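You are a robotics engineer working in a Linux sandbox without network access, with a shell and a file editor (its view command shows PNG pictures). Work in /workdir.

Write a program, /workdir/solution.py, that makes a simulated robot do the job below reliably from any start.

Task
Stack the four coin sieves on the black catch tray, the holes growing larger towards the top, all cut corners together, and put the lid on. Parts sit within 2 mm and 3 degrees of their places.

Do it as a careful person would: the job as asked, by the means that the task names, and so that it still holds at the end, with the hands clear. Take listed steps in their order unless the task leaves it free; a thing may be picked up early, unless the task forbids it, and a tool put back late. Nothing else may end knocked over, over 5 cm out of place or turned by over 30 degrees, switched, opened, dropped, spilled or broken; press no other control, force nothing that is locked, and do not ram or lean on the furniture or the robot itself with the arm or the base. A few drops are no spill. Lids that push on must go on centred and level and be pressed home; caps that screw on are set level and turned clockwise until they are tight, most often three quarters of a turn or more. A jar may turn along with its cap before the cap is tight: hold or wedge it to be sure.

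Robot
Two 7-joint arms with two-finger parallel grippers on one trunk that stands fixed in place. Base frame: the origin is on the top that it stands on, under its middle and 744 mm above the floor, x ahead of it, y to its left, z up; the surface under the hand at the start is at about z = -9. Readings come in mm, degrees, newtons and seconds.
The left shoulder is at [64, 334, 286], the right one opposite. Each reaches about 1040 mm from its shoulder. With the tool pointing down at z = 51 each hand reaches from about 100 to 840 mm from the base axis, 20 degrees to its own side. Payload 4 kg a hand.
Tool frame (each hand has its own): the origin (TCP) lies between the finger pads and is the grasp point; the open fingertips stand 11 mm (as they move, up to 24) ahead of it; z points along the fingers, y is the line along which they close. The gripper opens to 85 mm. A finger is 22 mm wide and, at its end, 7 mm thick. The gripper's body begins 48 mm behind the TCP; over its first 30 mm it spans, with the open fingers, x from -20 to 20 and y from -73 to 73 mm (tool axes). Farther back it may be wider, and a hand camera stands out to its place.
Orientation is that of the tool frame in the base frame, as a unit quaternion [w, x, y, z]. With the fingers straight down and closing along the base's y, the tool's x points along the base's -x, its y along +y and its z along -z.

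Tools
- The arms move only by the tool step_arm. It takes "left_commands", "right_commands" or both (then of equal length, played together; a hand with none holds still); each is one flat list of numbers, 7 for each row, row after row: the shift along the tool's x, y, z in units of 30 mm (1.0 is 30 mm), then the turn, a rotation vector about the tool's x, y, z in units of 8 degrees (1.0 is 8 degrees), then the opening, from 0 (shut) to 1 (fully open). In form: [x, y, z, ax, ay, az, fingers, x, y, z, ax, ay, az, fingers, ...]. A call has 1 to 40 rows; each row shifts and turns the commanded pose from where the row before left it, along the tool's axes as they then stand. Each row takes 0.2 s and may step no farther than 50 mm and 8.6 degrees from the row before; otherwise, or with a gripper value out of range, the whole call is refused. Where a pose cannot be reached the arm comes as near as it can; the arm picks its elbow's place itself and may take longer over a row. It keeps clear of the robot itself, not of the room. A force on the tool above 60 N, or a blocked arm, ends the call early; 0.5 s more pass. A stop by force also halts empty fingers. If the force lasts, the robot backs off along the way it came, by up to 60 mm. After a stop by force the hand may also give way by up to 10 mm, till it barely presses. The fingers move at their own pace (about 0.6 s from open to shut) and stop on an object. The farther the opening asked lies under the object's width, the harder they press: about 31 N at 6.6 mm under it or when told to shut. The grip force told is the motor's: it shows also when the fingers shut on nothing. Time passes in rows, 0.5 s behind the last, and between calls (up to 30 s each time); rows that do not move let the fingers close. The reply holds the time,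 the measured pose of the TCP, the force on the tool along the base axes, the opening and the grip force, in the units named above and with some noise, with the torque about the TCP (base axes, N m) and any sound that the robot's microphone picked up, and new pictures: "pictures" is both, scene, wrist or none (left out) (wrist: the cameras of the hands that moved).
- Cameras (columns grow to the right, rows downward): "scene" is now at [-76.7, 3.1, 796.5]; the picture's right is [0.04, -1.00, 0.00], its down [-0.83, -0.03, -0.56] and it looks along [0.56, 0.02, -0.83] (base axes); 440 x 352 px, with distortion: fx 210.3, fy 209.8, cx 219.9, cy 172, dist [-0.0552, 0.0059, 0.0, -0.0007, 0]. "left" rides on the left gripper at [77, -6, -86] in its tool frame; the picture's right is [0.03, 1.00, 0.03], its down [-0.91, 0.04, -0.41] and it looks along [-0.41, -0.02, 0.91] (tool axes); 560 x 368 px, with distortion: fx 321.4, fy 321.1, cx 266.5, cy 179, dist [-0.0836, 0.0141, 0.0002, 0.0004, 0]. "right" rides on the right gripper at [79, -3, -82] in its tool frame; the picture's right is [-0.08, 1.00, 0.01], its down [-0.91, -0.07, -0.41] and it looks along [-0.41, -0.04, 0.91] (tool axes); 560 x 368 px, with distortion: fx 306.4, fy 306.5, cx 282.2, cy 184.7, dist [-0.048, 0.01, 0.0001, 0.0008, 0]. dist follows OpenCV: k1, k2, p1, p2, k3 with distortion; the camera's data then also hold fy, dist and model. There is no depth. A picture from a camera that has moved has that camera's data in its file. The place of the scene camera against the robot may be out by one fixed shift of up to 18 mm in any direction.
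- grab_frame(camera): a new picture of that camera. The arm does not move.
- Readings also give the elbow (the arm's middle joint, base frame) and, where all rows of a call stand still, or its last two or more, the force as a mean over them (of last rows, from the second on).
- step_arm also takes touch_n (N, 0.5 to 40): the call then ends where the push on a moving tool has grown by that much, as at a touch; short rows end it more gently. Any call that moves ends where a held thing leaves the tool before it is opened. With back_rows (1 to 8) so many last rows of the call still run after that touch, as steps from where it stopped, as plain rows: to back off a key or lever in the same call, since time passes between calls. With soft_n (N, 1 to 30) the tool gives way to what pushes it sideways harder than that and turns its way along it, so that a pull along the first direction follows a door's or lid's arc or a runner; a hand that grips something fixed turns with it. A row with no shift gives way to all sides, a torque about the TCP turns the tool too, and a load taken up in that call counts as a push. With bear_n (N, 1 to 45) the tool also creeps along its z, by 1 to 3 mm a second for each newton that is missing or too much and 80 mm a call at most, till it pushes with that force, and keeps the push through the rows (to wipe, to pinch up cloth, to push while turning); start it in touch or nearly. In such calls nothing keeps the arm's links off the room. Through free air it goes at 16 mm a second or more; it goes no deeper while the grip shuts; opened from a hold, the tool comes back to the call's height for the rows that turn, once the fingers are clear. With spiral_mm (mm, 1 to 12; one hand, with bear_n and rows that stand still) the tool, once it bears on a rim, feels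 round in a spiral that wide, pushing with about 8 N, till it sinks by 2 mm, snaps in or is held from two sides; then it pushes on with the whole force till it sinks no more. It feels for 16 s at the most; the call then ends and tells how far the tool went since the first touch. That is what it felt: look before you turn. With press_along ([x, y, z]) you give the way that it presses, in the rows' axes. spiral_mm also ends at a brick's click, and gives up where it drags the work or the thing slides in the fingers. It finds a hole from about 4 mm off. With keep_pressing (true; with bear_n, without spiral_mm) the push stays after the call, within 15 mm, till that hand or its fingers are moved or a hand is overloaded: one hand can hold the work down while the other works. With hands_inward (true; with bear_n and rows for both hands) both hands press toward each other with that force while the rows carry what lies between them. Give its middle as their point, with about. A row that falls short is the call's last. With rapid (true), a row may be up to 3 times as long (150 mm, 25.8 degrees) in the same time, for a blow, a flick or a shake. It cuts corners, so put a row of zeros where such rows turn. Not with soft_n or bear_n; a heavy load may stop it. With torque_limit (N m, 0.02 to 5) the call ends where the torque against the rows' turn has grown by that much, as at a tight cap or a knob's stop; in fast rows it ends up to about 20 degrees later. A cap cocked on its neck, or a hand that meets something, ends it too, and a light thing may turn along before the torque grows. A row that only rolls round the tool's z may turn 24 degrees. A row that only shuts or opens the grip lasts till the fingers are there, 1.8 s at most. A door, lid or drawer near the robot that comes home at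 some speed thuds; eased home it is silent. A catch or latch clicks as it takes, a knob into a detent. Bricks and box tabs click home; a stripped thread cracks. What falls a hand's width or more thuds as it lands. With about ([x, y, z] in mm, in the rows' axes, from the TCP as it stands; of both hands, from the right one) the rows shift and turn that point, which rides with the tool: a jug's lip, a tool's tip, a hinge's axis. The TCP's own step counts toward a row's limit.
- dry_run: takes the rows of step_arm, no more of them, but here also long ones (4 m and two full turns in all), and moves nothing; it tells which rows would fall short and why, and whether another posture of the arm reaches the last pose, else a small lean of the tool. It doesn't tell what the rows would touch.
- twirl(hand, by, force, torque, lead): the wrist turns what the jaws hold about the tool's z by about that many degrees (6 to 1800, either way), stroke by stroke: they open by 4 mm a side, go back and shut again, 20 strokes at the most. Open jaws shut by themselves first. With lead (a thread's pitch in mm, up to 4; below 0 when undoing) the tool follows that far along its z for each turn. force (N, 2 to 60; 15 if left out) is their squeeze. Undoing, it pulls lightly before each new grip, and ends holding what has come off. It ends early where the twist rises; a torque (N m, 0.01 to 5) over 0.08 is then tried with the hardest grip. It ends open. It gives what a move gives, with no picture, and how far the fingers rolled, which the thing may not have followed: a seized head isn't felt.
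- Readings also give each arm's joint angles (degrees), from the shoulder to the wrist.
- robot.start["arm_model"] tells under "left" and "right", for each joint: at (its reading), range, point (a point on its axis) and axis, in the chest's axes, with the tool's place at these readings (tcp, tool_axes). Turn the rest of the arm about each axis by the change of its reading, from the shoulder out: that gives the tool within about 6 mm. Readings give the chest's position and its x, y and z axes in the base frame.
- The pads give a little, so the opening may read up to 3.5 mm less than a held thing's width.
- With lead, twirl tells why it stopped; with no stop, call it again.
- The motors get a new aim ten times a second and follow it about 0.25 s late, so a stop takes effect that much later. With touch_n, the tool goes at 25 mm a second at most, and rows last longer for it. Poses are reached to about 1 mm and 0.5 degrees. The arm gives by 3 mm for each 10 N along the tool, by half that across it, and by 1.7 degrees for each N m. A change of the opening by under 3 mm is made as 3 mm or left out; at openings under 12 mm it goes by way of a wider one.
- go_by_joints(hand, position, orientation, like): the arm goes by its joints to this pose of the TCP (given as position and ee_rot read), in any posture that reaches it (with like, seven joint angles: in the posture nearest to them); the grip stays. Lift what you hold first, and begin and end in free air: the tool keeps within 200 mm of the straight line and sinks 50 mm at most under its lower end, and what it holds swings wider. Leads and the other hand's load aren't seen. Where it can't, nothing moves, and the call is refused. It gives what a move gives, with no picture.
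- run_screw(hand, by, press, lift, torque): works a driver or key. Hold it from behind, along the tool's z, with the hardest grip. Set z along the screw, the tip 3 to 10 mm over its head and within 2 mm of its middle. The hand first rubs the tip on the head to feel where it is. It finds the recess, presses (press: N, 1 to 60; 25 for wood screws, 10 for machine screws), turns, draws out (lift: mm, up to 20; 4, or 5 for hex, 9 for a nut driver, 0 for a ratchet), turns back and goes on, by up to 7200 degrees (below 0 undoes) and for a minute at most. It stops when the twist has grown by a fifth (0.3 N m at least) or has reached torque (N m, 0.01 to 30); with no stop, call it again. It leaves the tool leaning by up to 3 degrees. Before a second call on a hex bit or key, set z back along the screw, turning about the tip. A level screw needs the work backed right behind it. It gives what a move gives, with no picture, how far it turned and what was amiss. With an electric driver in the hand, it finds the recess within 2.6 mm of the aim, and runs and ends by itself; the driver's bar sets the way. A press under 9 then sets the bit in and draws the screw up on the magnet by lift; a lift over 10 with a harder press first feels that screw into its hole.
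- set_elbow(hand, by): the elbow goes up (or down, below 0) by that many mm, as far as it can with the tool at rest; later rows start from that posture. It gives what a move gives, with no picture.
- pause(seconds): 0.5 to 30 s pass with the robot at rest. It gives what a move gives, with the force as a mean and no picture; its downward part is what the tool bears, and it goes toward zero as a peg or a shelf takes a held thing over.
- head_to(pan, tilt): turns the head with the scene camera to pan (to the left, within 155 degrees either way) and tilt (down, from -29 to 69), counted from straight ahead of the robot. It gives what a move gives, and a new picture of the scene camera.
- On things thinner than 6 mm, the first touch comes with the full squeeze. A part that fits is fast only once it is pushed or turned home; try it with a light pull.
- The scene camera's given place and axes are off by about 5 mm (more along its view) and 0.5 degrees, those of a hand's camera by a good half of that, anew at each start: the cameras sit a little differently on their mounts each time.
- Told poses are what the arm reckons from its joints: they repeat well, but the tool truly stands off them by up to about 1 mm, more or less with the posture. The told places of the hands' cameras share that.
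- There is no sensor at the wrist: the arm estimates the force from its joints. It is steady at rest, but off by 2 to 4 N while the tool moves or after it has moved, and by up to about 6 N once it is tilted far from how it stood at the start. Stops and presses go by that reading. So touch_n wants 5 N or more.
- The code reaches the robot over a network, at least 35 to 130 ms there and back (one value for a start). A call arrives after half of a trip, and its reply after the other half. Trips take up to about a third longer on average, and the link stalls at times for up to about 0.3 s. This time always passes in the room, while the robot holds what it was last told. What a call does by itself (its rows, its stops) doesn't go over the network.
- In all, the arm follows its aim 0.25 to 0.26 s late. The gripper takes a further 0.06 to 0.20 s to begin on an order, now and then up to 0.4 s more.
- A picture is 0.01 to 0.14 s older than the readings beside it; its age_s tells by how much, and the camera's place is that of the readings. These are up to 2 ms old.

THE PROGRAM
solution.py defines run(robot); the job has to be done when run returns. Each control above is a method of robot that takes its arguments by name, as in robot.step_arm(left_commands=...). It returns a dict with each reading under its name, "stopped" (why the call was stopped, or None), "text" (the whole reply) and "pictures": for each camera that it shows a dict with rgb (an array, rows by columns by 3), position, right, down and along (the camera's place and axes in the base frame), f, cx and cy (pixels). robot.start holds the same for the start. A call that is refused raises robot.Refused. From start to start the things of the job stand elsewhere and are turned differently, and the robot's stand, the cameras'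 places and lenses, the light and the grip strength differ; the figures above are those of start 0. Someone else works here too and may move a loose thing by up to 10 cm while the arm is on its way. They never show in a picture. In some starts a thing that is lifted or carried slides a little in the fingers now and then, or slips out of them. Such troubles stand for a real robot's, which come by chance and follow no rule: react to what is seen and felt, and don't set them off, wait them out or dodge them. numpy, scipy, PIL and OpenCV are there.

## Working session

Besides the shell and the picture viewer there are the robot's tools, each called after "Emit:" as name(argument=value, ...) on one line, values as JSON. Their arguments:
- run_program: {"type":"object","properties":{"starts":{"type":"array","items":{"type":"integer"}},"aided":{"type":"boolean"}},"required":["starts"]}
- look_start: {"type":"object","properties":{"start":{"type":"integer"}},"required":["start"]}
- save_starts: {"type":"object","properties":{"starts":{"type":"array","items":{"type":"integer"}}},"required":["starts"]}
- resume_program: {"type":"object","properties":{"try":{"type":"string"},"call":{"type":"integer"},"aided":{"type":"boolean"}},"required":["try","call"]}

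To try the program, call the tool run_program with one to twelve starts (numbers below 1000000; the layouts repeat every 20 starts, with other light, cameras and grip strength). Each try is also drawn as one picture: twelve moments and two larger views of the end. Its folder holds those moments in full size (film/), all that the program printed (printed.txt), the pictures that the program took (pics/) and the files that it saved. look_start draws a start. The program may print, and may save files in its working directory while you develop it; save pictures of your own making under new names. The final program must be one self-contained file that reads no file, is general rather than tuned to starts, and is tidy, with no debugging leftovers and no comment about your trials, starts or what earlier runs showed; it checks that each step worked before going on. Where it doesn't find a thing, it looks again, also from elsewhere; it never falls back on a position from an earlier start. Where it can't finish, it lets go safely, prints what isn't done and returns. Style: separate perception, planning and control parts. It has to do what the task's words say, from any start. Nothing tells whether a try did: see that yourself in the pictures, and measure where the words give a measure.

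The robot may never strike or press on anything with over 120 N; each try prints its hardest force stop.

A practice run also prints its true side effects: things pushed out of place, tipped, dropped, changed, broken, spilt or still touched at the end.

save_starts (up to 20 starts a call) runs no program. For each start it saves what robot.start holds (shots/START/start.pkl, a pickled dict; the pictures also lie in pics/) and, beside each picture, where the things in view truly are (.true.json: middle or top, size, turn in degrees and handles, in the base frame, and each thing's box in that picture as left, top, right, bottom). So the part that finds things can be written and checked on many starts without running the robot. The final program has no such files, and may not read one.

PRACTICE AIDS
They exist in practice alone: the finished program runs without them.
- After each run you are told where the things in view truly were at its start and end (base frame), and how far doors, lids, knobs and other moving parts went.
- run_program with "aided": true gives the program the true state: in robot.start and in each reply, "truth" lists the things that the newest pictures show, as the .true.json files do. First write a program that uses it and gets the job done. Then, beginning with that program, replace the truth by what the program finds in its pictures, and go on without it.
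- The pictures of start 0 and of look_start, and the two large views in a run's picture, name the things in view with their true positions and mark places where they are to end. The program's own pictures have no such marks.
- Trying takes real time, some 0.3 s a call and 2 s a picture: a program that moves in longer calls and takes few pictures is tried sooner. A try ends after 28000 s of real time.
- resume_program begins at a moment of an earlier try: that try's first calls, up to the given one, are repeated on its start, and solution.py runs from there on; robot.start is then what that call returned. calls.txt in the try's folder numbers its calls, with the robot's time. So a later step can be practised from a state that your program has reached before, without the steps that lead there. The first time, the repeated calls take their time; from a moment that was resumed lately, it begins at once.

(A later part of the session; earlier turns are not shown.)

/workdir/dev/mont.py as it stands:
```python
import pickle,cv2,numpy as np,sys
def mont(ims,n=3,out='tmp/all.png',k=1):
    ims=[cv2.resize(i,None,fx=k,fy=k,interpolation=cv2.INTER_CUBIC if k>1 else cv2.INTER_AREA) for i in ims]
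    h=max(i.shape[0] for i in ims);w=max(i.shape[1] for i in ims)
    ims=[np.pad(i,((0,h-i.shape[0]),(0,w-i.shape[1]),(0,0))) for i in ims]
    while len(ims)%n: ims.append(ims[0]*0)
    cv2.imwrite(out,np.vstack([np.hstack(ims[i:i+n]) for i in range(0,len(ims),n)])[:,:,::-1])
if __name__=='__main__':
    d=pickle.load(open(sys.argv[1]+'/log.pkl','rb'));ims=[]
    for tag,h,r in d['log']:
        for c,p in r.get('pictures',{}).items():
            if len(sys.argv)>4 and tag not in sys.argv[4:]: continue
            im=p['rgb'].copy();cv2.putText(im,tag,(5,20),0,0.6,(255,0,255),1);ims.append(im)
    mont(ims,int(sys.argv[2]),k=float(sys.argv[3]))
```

Emit:
run_program(starts=[0,2,3,4,5,6,7,8,9,10,11,12], aided=true)

```text
start 0: the program crashed; ended at 3 s after 1 calls; force stops 0; side effects: none; picture: runs/006_start0/film.png
truly, at the start (base frame, mm): catch tray middle [520.0, 164.0, 11.0], turned 47.0 degrees; blue coin sieve middle [318.0, -144.0, 11.0], turned -80.0 degrees; yellow coin sieve middle [688.0, 126.0, 11.0], turned 1.0 degrees; red coin sieve middle [322.0, 126.0, 11.0], turned 13.0 degrees; green coin sieve middle [704.0, -128.0, 11.0], turned -179.0 degrees; sorter lid middle [497.0, -121.0, 12.0], turned -1.0 degrees; grey desk pad middle [525.0, 9.0, -7.0], turned -176.0 degrees
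truly, at the end (base frame, mm): catch tray middle [520.0, 164.0, 11.0], turned 47.0 degrees; blue coin sieve middle [318.0, -144.0, 11.0], turned -80.0 degrees; yellow coin sieve middle [688.0, 126.0, 11.0], turned 1.0 degrees; red coin sieve middle [322.0, 126.0, 11.0], turned 13.0 degrees; green coin sieve middle [704.0, -128.0, 11.0], turned -179.0 degrees; sorter lid middle [497.0, -121.0, 12.0], turned -1.0 degrees; grey desk pad middle [525.0, 9.0, -7.0], turned -176.0 degrees
   [1] step_arm park 3.2 None ['left hand out of reach, approached as far as the arm can: row 13 (row 13: joint 6, 7 at its end (1 is at the shoulder); short by 6.0 mm and 5.0 degrees)']
Traceback (most recent call last):
  File "solution.py", line 507, in run
    try: _run(ROBOT)
         ~~~~^^^^^^^
  File "solution.py", line 443, in run
    a=use('right');R=turn(0,0,180)@FINGERS_DOWN@turn(0,18,0)
  File "solution.py", line 435, in use
    if o!=h and not a.parked: robot.tag='park';travel(a,a.reach.parking());a.parked=True
                                               ~~~~~~^^^^^^^^^^^^^^^^^^^^^
  File "solution.py", line 432, in travel
    a.go(plan_route(a.reach,a.aim,goal,hand_points(85) if hull is None else hull,[p for n,p in parts.items() if n!=held[0]],scale),**k);update()
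    ~~~~^^^^^^^^^^^^^^^^^^^^^^^^^^^^^^^^^^^^^^^^^^^^^^^^^^^^^^^^^^^^^^^^^^^^^^^^^^^^^^^^^^^^^^^^^^^^^^^^^^^^^^^^^^^^^^^^^^^^^^^^^^^^^^^
  File "solution.py", line 405, in go
    raise Setback(f"the {self.hand} arm stopped: {trouble}")
<run_path>.Setback: the left arm stopped: out of reach

start 2: the program ran to its end; ended at 159 s after 67 calls; force stops 0; side effects: none; picture: runs/006_start2/film.png
truly, at the start (base frame, mm): catch tray middle [450.0, 52.0, 9.0], turned -16.0 degrees; blue coin sieve middle [238.0, -181.0, 10.0], turned 171.0 degrees; yellow coin sieve middle [244.0, 53.0, 10.0], turned 170.0 degrees; red coin sieve middle [582.0, -224.0, 10.0], turned -171.0 degrees; green coin sieve middle [665.0, -77.0, 10.0], turned 55.0 degrees; sorter lid middle [400.0, -285.0, 11.0], turned 145.0 degrees; grey desk pad middle [403.0, -110.0, -8.0], turned 168.0 degrees
truly, at the end (base frame, mm): catch tray middle [226.0, 164.0, 7.0], turned -38.0 degrees; blue coin sieve middle [227.0, 164.0, 33.0], turned -38.0 degrees; yellow coin sieve middle [226.0, 164.0, 59.0], turned -38.0 degrees; red coin sieve middle [338.0, 84.0, 10.0], turned -54.0 degrees; green coin sieve middle [302.0, 76.0, 44.0], turned -38.0 degrees; sorter lid middle [400.0, -285.0, 11.0], turned 145.0 degrees; grey desk pad middle [403.0, -110.0, -8.0], turned 168.0 degrees
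tray margin -11.23176078731123
catch   w 2.9 inhand [ 0.41  0.08 -1.3  -0.    0.   -0.07] 4 [2.9, 62.0, -62.9, 91.2, 60.0, 65.7, 25.3]
blue   w 2.9 inhand [-0.17 -0.82 -3.54  0.04  0.27  0.34] 1 [29.6, 45.7, -20.6, 86.0, 18.7, 51.3, -130.0]
MOVED catch [-114.   67.    4.] -37.0 hover red yellow 51
MOVED blue [-116.   71.    4.] -37.0 hover red yellow 51
MOVED yellow [-119.   75.    4.] -37.0 hover red yellow 51
red   w 3.2 inhand [  0.5    1.31 -10.76  -0.48   0.47  -0.66] 2 [1.5, 58.7, -73.9, 89.1, 58.1, 76.2, -8.7]
MOVED catch [-82.  71.  -7.] -36.0 check red 56
MOVED blue [-80.  67.  -8.] -36.0 check red 56
MOVED yellow [-77.  64.  -8.] -36.0 check red 56
red   result [ 12.4    1.83 -62.3    0.     0.    -1.  ] 26 139.9
   [63] step_arm hover green red 153.2 stopped in row 16 (right hand): the held thing left the tool; the commanded pose is now the measured one []
SETBACK the right arm stopped: stopped in row 16 (right hand): the held thing left the tool; the commanded pose is now the measured one hover green red
MOVED catch [-20.  14.   0.] -38.0 after 65
MOVED blue [-18.  14.   0.] -38.0 after 65
MOVED yellow [-19.  13.   0.] -38.0 after 65
MOVED red [  5.   3. -21.] -54.0 after 65
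MOVED green [-363.  153.   34.] -38.0 after 65
{'name': 'green coin sieve', 'centre': [302.0, 76.0, 44.0], 'size': [113.0, 113.0, 33.0], 'yaw': -38.0, 'tilt': 2, 'foot_top_z': [24.0, 63.0]}
[325.5 120.2  99.3] 0.0

start 3: the program ran to its end; ended at 169 s after 70 calls; force stops 0; side effects: none; picture: runs/006_start3/film.png
truly, at the start (base frame, mm): catch tray middle [583.0, 56.0, 13.0], turned 36.0 degrees; blue coin sieve middle [328.0, -102.0, 13.0], turned -70.0 degrees; yellow coin sieve middle [738.0, 109.0, 13.0], turned -161.0 degrees; red coin sieve middle [280.0, 66.0, 13.0], turned -160.0 degrees; green coin sieve middle [726.0, -142.0, 13.0], turned 26.0 degrees; sorter lid middle [528.0, -142.0, 14.0], turned 23.0 degrees; grey desk pad middle [529.0, -3.0, -5.0], turned -178.0 degrees
truly, at the end (base frame, mm): catch tray middle [584.0, 56.0, 13.0], turned 36.0 degrees; blue coin sieve middle [584.0, 56.0, 38.0], turned 36.0 degrees; yellow coin sieve middle [584.0, 57.0, 64.0], turned 36.0 degrees; red coin sieve middle [585.0, 56.0, 89.0], turned 36.0 degrees; green coin sieve middle [585.0, 56.0, 115.0], turned 36.0 degrees; sorter lid middle [585.0, 56.0, 141.0], turned 36.0 degrees; grey desk pad middle [529.0, -3.0, -5.0], turned -178.0 degrees
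tray margin 100.42051402780842
MOVED blue [49. 47.  0.] -70.0 pre blue 10

start 4: the program ran to its end; ended at 69 s after 30 calls; force stops 0; side effects: none; picture: runs/006_start4/film.png
truly, at the start (base frame, mm): catch tray middle [392.0, 108.0, 19.0], turned 68.0 degrees; blue coin sieve middle [213.0, -71.0, 19.0], turned 112.0 degrees; yellow coin sieve middle [610.0, 154.0, 19.0], turned 115.0 degrees; red coin sieve middle [182.0, 71.0, 19.0], turned 17.0 degrees; green coin sieve middle [645.0, -53.0, 19.0], turned -83.0 degrees; sorter lid middle [479.0, -90.0, 20.0], turned 104.0 degrees; grey desk pad middle [415.0, 3.0, 0.0], turned -174.0 degrees
truly, at the end (base frame, mm): catch tray middle [392.0, 108.0, 19.0], turned 68.0 degrees; blue coin sieve middle [392.0, 108.0, 45.0], turned 68.0 degrees; yellow coin sieve middle [609.0, 155.0, 19.0], turned 115.0 degrees; red coin sieve middle [182.0, 71.0, 19.0], turned 17.0 degrees; green coin sieve middle [645.0, -53.0, 19.0], turned -83.0 degrees; sorter lid middle [479.0, -90.0, 20.0], turned 104.0 degrees; grey desk pad middle [415.0, 3.0, 0.0], turned -174.0 degrees
tray margin 53.171046331175276
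   [26] step_arm hover yellow blue 63.5 stopped in row 1 (left hand): the held thing left the tool; the commanded pose is now the measured one []
SETBACK the left arm stopped: stopped in row 1 (left hand): the held thing left the tool; the commanded pose is now the measured one hover yellow blue
{'name': 'yellow coin sieve', 'centre': [609.0, 155.0, 19.0], 'size': [112.0, 112.0, 33.0], 'yaw': 115.0, 'tilt': 0, 'foot_top_z': [2.0, 35.0]}
[587.5 203.   68. ] 0.0

start 5: the program ran to its end; ended at 47 s after 18 calls; force stops 0; side effects: none; picture: runs/006_start5/film.png
truly, at the start (base frame, mm): catch tray middle [410.0, -15.0, 14.0], turned -2.0 degrees; blue coin sieve middle [668.0, 151.0, 14.0], turned -92.0 degrees; yellow coin sieve middle [667.0, -110.0, 14.0], turned 87.0 degrees; red coin sieve middle [224.0, -30.0, 14.0], turned 145.0 degrees; green coin sieve middle [203.0, 106.0, 14.0], turned 93.0 degrees; sorter lid middle [413.0, 214.0, 15.0], turned 96.0 degrees; grey desk pad middle [424.0, 51.0, -4.0], turned 0.0 degrees
truly, at the end (base frame, mm): catch tray middle [410.0, -15.0, 14.0], turned -2.0 degrees; blue coin sieve middle [562.0, 104.0, 14.0], turned -55.0 degrees; yellow coin sieve middle [667.0, -110.0, 14.0], turned 87.0 degrees; red coin sieve middle [224.0, -30.0, 14.0], turned 145.0 degrees; green coin sieve middle [203.0, 106.0, 14.0], turned 93.0 degrees; sorter lid middle [413.0, 214.0, 15.0], turned 96.0 degrees; grey desk pad middle [424.0, 51.0, -4.0], turned 0.0 degrees
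tray margin 94.0
   [14] step_arm hover blue catch 41.9 stopped in row 8 (left hand): the held thing left the tool; the commanded pose is now the measured one []
SETBACK the left arm stopped: stopped in row 8 (left hand): the held thing left the tool; the commanded pose is now the measured one hover blue catch
MOVED blue [-106.  -47.    0.] -55.0 after 16
{'name': 'blue coin sieve', 'centre': [562.0, 104.0, 14.0], 'size': [113.0, 113.0, 33.0], 'yaw': -55.0, 'tilt': 0, 'foot_top_z': [-3.0, 31.0]}
[475.3  39.3  83.8] 0.0

start 6: the program ran to its end; ended at 44 s after 17 calls; force stops 0; side effects: none; picture: runs/006_start6/film.png
truly, at the start (base frame, mm): catch tray middle [445.0, 10.0, 16.0], turned -171.0 degrees; blue coin sieve middle [192.0, 6.0, 16.0], turned -137.0 degrees; yellow coin sieve middle [658.0, 6.0, 16.0], turned 2.0 degrees; red coin sieve middle [239.0, -140.0, 16.0], turned -133.0 degrees; green coin sieve middle [639.0, -252.0, 16.0], turned 26.0 degrees; sorter lid middle [393.0, -215.0, 17.0], turned -153.0 degrees; grey desk pad middle [436.0, -81.0, -2.0], turned 176.0 degrees
truly, at the end (base frame, mm): catch tray middle [508.0, -49.0, 16.0], turned -170.0 degrees; blue coin sieve middle [320.0, 26.0, 16.0], turned -157.0 degrees; yellow coin sieve middle [658.0, 6.0, 16.0], turned 2.0 degrees; red coin sieve middle [239.0, -140.0, 16.0], turned -133.0 degrees; green coin sieve middle [639.0, -252.0, 16.0], turned 26.0 degrees; sorter lid middle [393.0, -215.0, 17.0], turned -153.0 degrees; grey desk pad middle [436.0, -81.0, -2.0], turned 176.0 degrees
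tray margin 63.59386316265886
   [13] step_arm hover blue catch 39.0 stopped in row 7 (right hand): the held thing left the tool; the commanded pose is now the measured one []
SETBACK the right arm stopped: stopped in row 7 (right hand): the held thing left the tool; the commanded pose is now the measured one hover blue catch
MOVED catch [ 63. -59.   0.] -170.0 after 15
MOVED blue [128.  20.   0.] -157.0 after 15
{'name': 'blue coin sieve', 'centre': [320.0, 26.0, 16.0], 'size': [109.0, 109.0, 32.0], 'yaw': -157.0, 'tilt': 0, 'foot_top_z': [0.0, 32.0]}
[412.7  43.2  83.8] 0.0

start 7: the program ran to its end; ended at 106 s after 44 calls; force stops 0; side effects: none; picture: runs/006_start7/film.png
truly, at the start (base frame, mm): catch tray middle [478.0, 122.0, 13.0], turned -32.0 degrees; blue coin sieve middle [344.0, -150.0, 13.0], turned 55.0 degrees; yellow coin sieve middle [291.0, 69.0, 13.0], turned -136.0 degrees; red coin sieve middle [765.0, 91.0, 13.0], turned -172.0 degrees; green coin sieve middle [761.0, -123.0, 13.0], turned 125.0 degrees; sorter lid middle [562.0, -106.0, 14.0], turned -112.0 degrees; grey desk pad middle [549.0, -12.0, -5.0], turned -175.0 degrees
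truly, at the end (base frame, mm): catch tray middle [478.0, 122.0, 13.0], turned -32.0 degrees; blue coin sieve middle [478.0, 122.0, 39.0], turned -32.0 degrees; yellow coin sieve middle [478.0, 122.0, 64.0], turned -32.0 degrees; red coin sieve middle [729.0, 66.0, 13.0], turned 153.0 degrees; green coin sieve middle [761.0, -123.0, 13.0], turned 125.0 degrees; sorter lid middle [562.0, -106.0, 14.0], turned -112.0 degrees; grey desk pad middle [549.0, -12.0, -5.0], turned -175.0 degrees
tray margin 21.82185272062236
blue   w 2.9 inhand [ 0.31  1.21 -4.51  0.02 -0.12  0.08] 1 [2.5, 45.0, -33.8, 93.6, 30.2, 50.6, 74.2]
   [40] step_arm hover red yellow 100.9 stopped in row 8 (left hand): the held thing left the tool; the commanded pose is now the measured one []
SETBACK the left arm stopped: stopped in row 8 (left hand): the held thing left the tool; the commanded pose is now the measured one hover red yellow
MOVED red [-36. -25.   0.] 153.0 after 42
{'name': 'red coin sieve', 'centre': [729.0, 66.0, 13.0], 'size': [109.0, 109.0, 32.0], 'yaw': 153.0, 'tilt': 0, 'foot_top_z': [-3.0, 29.0]}
[666.5  95.5  77. ] 0.0

start 8: the program ran to its end; ended at 98 s after 36 calls; force stops 0; side effects: none; picture: runs/006_start8/film.png
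truly, at the start (base frame, mm): catch tray middle [513.0, 96.0, 15.0], turned -84.0 degrees; blue coin sieve middle [263.0, -167.0, 17.0], turned 16.0 degrees; yellow coin sieve middle [750.0, -2.0, 17.0], turned -32.0 degrees; red coin sieve middle [214.0, 37.0, 17.0], turned -136.0 degrees; green coin sieve middle [419.0, -150.0, 17.0], turned -173.0 degrees; sorter lid middle [604.0, -182.0, 18.0], turned -45.0 degrees; grey desk pad middle [455.0, -65.0, -2.0], turned 174.0 degrees
truly, at the end (base frame, mm): catch tray middle [511.0, 66.0, 17.0], turned -84.0 degrees; blue coin sieve middle [511.0, 66.0, 43.0], turned -84.0 degrees; yellow coin sieve middle [750.0, -2.0, 17.0], turned -32.0 degrees; red coin sieve middle [214.0, 37.0, 17.0], turned -136.0 degrees; green coin sieve middle [419.0, -150.0, 17.0], turned -173.0 degrees; sorter lid middle [604.0, -182.0, 18.0], turned -45.0 degrees
tray margin -2.68067602381592
catch   w 2.9 inhand [ 0.4  -0.15  3.27 -0.02 -0.34  0.11] 0 [18.9, 56.7, -43.2, 79.2, 41.0, 60.2, -63.6]
   [34] step_arm park 96.7 None ['left hand out of reach, approached as far as the arm can: row 21 (row 21: joint 1 at its end (1 is at the shoulder); short by 28.0 mm and 6.0 degrees)']
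SETBACK the left arm stopped: out of reach park

start 9: the program ran to its end; ended at 154 s after 68 calls; force stops 0; side effects: none; picture: runs/006_start9/film.png
truly, at the start (base frame, mm): catch tray middle [477.0, -115.0, 14.0], turned -23.0 degrees; blue coin sieve middle [666.0, 71.0, 14.0], turned -55.0 degrees; yellow coin sieve middle [230.0, -76.0, 14.0], turned 33.0 degrees; red coin sieve middle [499.0, 37.0, 14.0], turned 69.0 degrees; green coin sieve middle [289.0, 115.0, 14.0], turned 87.0 degrees; sorter lid middle [708.0, -118.0, 15.0], turned 48.0 degrees; grey desk pad middle [469.0, -39.0, -4.0], turned -3.0 degrees
truly, at the end (base frame, mm): catch tray middle [477.0, -115.0, 14.0], turned -23.0 degrees; blue coin sieve middle [477.0, -115.0, 41.0], turned -23.0 degrees; yellow coin sieve middle [477.0, -116.0, 68.0], turned -23.0 degrees; red coin sieve middle [478.0, -116.0, 95.0], turned -23.0 degrees; green coin sieve middle [477.0, -116.0, 122.0], turned -23.0 degrees; sorter lid middle [478.0, -116.0, 150.0], turned -23.0 degrees; grey desk pad middle [469.0, -39.0, -4.0], turned -3.0 degrees
tray margin 80.52284300859594
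green   w 3.0 inhand [-0.13 -0.72  0.06  0.07  0.17 -0.09] 1 [-15.8, 49.4, -70.3, 93.9, 49.0, 72.7, 2.7]
sorter   w 27.8 inhand [-1.24 -0.23  0.5   0.26 -0.36  0.2 ] 1 [5.7, 38.7, -38.9, 81.6, 24.7, 68.8, -145.8]

start 10: the program ran to its end; ended at 152 s after 68 calls; force stops 0; side effects: none; picture: runs/006_start10/film.png
truly, at the start (base frame, mm): catch tray middle [491.0, -111.0, 14.0], turned -158.0 degrees; blue coin sieve middle [718.0, 153.0, 14.0], turned -112.0 degrees; yellow coin sieve middle [281.0, -114.0, 14.0], turned 28.0 degrees; red coin sieve middle [682.0, -169.0, 14.0], turned 48.0 degrees; green coin sieve middle [347.0, 178.0, 14.0], turned 21.0 degrees; sorter lid middle [520.0, 98.0, 15.0], turned 83.0 degrees; grey desk pad middle [510.0, 5.0, -4.0], turned -4.0 degrees
truly, at the end (base frame, mm): catch tray middle [491.0, -111.0, 14.0], turned -158.0 degrees; blue coin sieve middle [492.0, -112.0, 41.0], turned -158.0 degrees; yellow coin sieve middle [492.0, -112.0, 67.0], turned -158.0 degrees; red coin sieve middle [492.0, -111.0, 94.0], turned -158.0 degrees; green coin sieve middle [493.0, -111.0, 120.0], turned -158.0 degrees; sorter lid middle [493.0, -110.0, 148.0], turned -158.0 degrees; grey desk pad middle [510.0, 5.0, -4.0], turned -4.0 degrees
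tray margin 38.957197168722004
blue   w 2.7 inhand [-0.4  -0.82 -0.96  0.15 -0.11  0.13] 3 [45.2, 49.2, -4.0, 73.8, 3.4, 57.2, -71.7]
red   w 2.7 inhand [ 0.65  1.15 -0.9   0.39  0.01 -0.28] 1 [-12.9, 60.8, -76.2, 86.2, 58.4, 79.5, 45.5]
green   w 2.7 inhand [ 0.02  0.43 -1.51 -0.07  0.09 -0.24] 3 [6.4, 34.9, -38.2, 94.8, 24.4, 58.8, -120.1]

start 11: the program ran to its end; ended at 161 s after 69 calls; force stops 0; side effects: none; picture: runs/006_start11/film.png
truly, at the start (base frame, mm): catch tray middle [509.0, 112.0, 14.0], turned 32.0 degrees; blue coin sieve middle [729.0, -58.0, 14.0], turned -113.0 degrees; yellow coin sieve middle [575.0, -149.0, 13.0], turned -177.0 degrees; red coin sieve middle [282.0, 155.0, 13.0], turned 174.0 degrees; green coin sieve middle [351.0, -160.0, 14.0], turned 78.0 degrees; sorter lid middle [690.0, 182.0, 14.0], turned -157.0 degrees; grey desk pad middle [529.0, 7.0, -5.0], turned -175.0 degrees
truly, at the end (base frame, mm): catch tray middle [509.0, 112.0, 14.0], turned 32.0 degrees; blue coin sieve middle [509.0, 112.0, 40.0], turned 32.0 degrees; yellow coin sieve middle [509.0, 111.0, 67.0], turned 32.0 degrees; red coin sieve middle [510.0, 111.0, 93.0], turned 32.0 degrees; green coin sieve middle [510.0, 111.0, 120.0], turned 32.0 degrees; sorter lid middle [510.0, 110.0, 147.0], turned 32.0 degrees; grey desk pad middle [529.0, 7.0, -5.0], turned -175.0 degrees
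tray margin 46.156441845413525
yellow   w 2.8 inhand [ 0.12  1.51  0.35  0.27 -0.25 -0.2 ] 4 [18.4, 62.8, -60.1, 66.1, 52.3, 77.6, 49.5]
red   w 2.8 inhand [-0.77  1.72 -7.16  0.13  0.18 -0.11] 1 [23.8, 53.4, -42.1, 66.5, 34.3, 71.4, -31.7]
sorter   w 26.7 inhand [ 0.2   0.25  0.1   0.08 -0.17  3.04] 4 [-17.7, 55.9, -82.0, 88.1, 55.2, 83.9, 67.1]

start 12: the program ran to its end; ended at 139 s after 57 calls; force stops 0; side effects: none; picture: runs/006_start12/film.png
truly, at the start (base frame, mm): catch tray middle [485.0, 142.0, 18.0], turned -163.0 degrees; blue coin sieve middle [736.0, -57.0, 18.0], turned 154.0 degrees; yellow coin sieve middle [739.0, 149.0, 18.0], turned -86.0 degrees; red coin sieve middle [308.0, 112.0, 18.0], turned -76.0 degrees; green coin sieve middle [317.0, -168.0, 18.0], turned -17.0 degrees; sorter lid middle [597.0, -130.0, 19.0], turned 55.0 degrees; grey desk pad middle [522.0, 9.0, -1.0], turned -168.0 degrees
truly, at the end (base frame, mm): catch tray middle [485.0, 142.0, 18.0], turned -163.0 degrees; blue coin sieve middle [485.0, 143.0, 45.0], turned -163.0 degrees; yellow coin sieve middle [485.0, 142.0, 72.0], turned -163.0 degrees; red coin sieve middle [485.0, 142.0, 99.0], turned -163.0 degrees; green coin sieve middle [314.0, -135.0, 18.0], turned 3.0 degrees; sorter lid middle [597.0, -130.0, 19.0], turned 55.0 degrees; grey desk pad middle [522.0, 9.0, -1.0], turned -168.0 degrees
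tray margin 22.21363654214673
   [53] step_arm hover green red 134.2 stopped in row 6 (left hand): the held thing left the tool; the commanded pose is now the measured one []
SETBACK the left arm stopped: stopped in row 6 (left hand): the held thing left the tool; the commanded pose is now the measured one hover green red
MOVED green [-3. 33. -0.] 3.0 after 55
{'name': 'green coin sieve', 'centre': [314.0, -135.0, 18.0], 'size': [116.0, 116.0, 34.0], 'yaw': 3.0, 'tilt': 0, 'foot_top_z': [1.0, 35.0]}
[ 327.7 -150.8   84.3] 0.0
```

View /workdir/runs/006_start2/film.png

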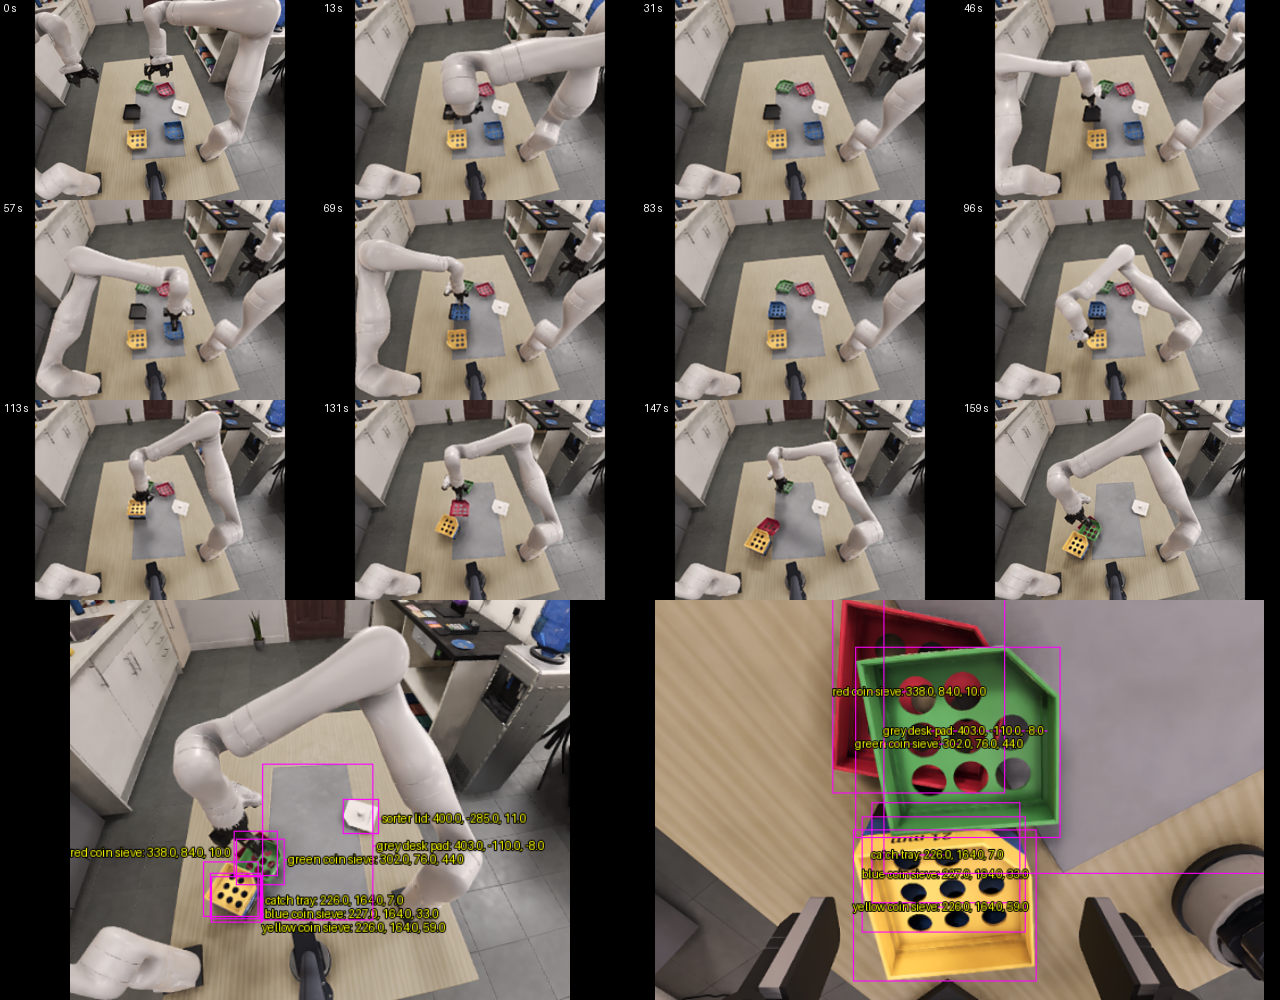

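```bash
cd /workdir; python3 - <<'EOF'
import pickle
for s,rng in ((2,range(46,64)),(4,range(22,27)),(8,range(26,35)),(0,range(0,1))):
    d=pickle.load(open(f'runs/006_start{s}/log.pkl','rb'))
    print(s)
    for i in rng:
        t,n,k,r=d['log'][i]
        if n!='step_arm': continue
        h='right' if s==2 else 'left'
        print(' ',i+1,t,r['time_s'],r[h+'_position'],r[h+'_gripper_width'],r[h+'_finger_force'],r[h+'_force'],r[h+'_joint angles'] if s in(0,8) else '')
EOF
python3 dev/mont.py runs/006_start2 3 .8 "hover blue catch" "hover red yellow" "check red"
```

```text
2
  47 pre red 120.5 [528.2, -232.0, 70.5] 23.6 0.1 [-0.2, 0.1, 0.3] 
  48 down red 122.8 [527.4, -232.9, 30.6] 23.6 0.0 [0.1, 1.0, 0.5] 
  49 down red 124.0 [527.5, -233.0, 31.0] 2.9 22.5 [-0.2, 1.1, 1.1] 
  50 lift red 125.0 [527.2, -233.1, 55.9] 2.9 21.9 [-0.1, 0.5, 0.4] 
  51 hover red yellow 130.8 [458.1, -23.4, 133.2] 3.2 22.2 [3.0, -1.4, 1.2] 
  52 over red 133.4 [365.0, 53.4, 138.4] 2.9 21.6 [1.8, -1.6, 1.5] 
  53 set red 135.7 [365.9, 53.0, 124.1] 3.2 22.2 [2.8, -1.2, 2.5] 
  54 set red 137.5 [366.1, 52.7, 124.0] 23.9 0.0 [-0.5, 0.9, 0.9] 
  55 set red 138.5 [364.7, 53.5, 163.2] 23.9 0.0 [1.1, 0.6, 2.0] 
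  56 check red 139.9 [304.5, 66.3, 242.3] 85.1 0.0 [1.6, 0.9, 0.3] 
  57 look green 143.2 [647.7, -98.0, 157.9] 85.1 0.0 [-0.6, 0.6, -1.7] 
  59 pre green 145.0 [619.2, -45.8, 70.3] 23.9 0.1 [0.0, 0.2, -0.2] 
  60 down green 147.2 [619.2, -45.5, 30.3] 23.9 0.1 [-0.1, -0.6, 0.2] 
  61 down green 148.4 [619.2, -45.4, 30.3] 2.9 22.6 [0.1, -0.4, 0.1] 
  62 lift green 149.4 [619.1, -45.4, 56.1] 2.3 21.0 [-1.1, 1.4, -0.2] 
  63 hover green red 153.2 [325.5, 120.2, 99.3] 0.0 21.9 [-0.5, 2.1, 0.1] 
4
  23 down yellow 60.6 [586.9, 203.5, 39.4] 23.9 0.0 [-1.1, 0.4, 1.1] 
  24 down yellow 61.9 [586.9, 203.4, 39.7] 2.8 76.5 [-1.4, 0.2, 1.3] 
  25 lift yellow 62.9 [587.3, 203.1, 64.9] 0.0 42.2 [-0.4, -0.3, -0.4] 
  26 hover yellow blue 63.5 [587.5, 203.0, 68.0] 0.0 64.6 [-0.7, 1.3, 0.4] 
8
  27 lift blue 79.1 [247.5, -113.7, 63.5] 2.9 35.9 [0.1, 1.0, -1.2] [-83.2, -52.5, -124.0, 96.5, -49.8, 59.5, -39.6]
  28 hover blue catch 83.1 [534.4, 99.6, 86.2] 2.9 35.8 [0.0, 0.0, 0.8] [-138.3, -46.1, -147.9, 86.3, -27.8, 55.6, 82.5]
  29 over blue 84.9 [566.8, 72.4, 77.7] 2.9 35.5 [0.3, -0.6, 0.0] [-139.4, -50.8, -149.1, 77.0, -27.8, 59.5, 79.0]
  30 set blue 87.8 [566.7, 72.3, 64.9] 2.9 36.0 [0.2, -0.2, 3.2] [-139.4, -52.1, -149.2, 77.3, -28.4, 58.3, 79.4]
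  31 set blue 88.8 [565.8, 72.0, 63.4] 24.1 0.0 [0.5, -0.4, 0.6] [-139.4, -52.1, -149.2, 77.5, -28.5, 58.1, 79.5]
  32 set blue 89.8 [565.6, 72.3, 104.2] 24.1 0.0 [1.3, 0.4, -0.8] [-138.6, -49.0, -147.4, 75.7, -27.3, 62.9, 78.6]
  33 check blue 91.4 [509.7, 67.0, 173.7] 85.3 0.1 [0.1, -0.2, -0.7] [-133.0, -38.5, -146.4, 82.1, -22.4, 65.9, 80.1]
  34 park 96.7 [326.2, 613.7, 281.6] 85.3 0.1 [-0.1, -1.0, 0.0] [-175.5, -40.0, -85.5, 95.9, -40.3, 88.0, 49.5]
0
  1 park 3.2 [416.3, 447.9, 276.4] 85.1 0.0 [0.7, 0.1, -0.3] [27.2, 67.1, 126.7, 101.4, -56.5, 117.5, -175.4]Traceback (most recent call last):
  File "/workdir/dev/mont.py", line 10, in <module>
    for tag,h,r in d['log']:
        ^^^^^^^
ValueError: too many values to unpack (expected 3)
```

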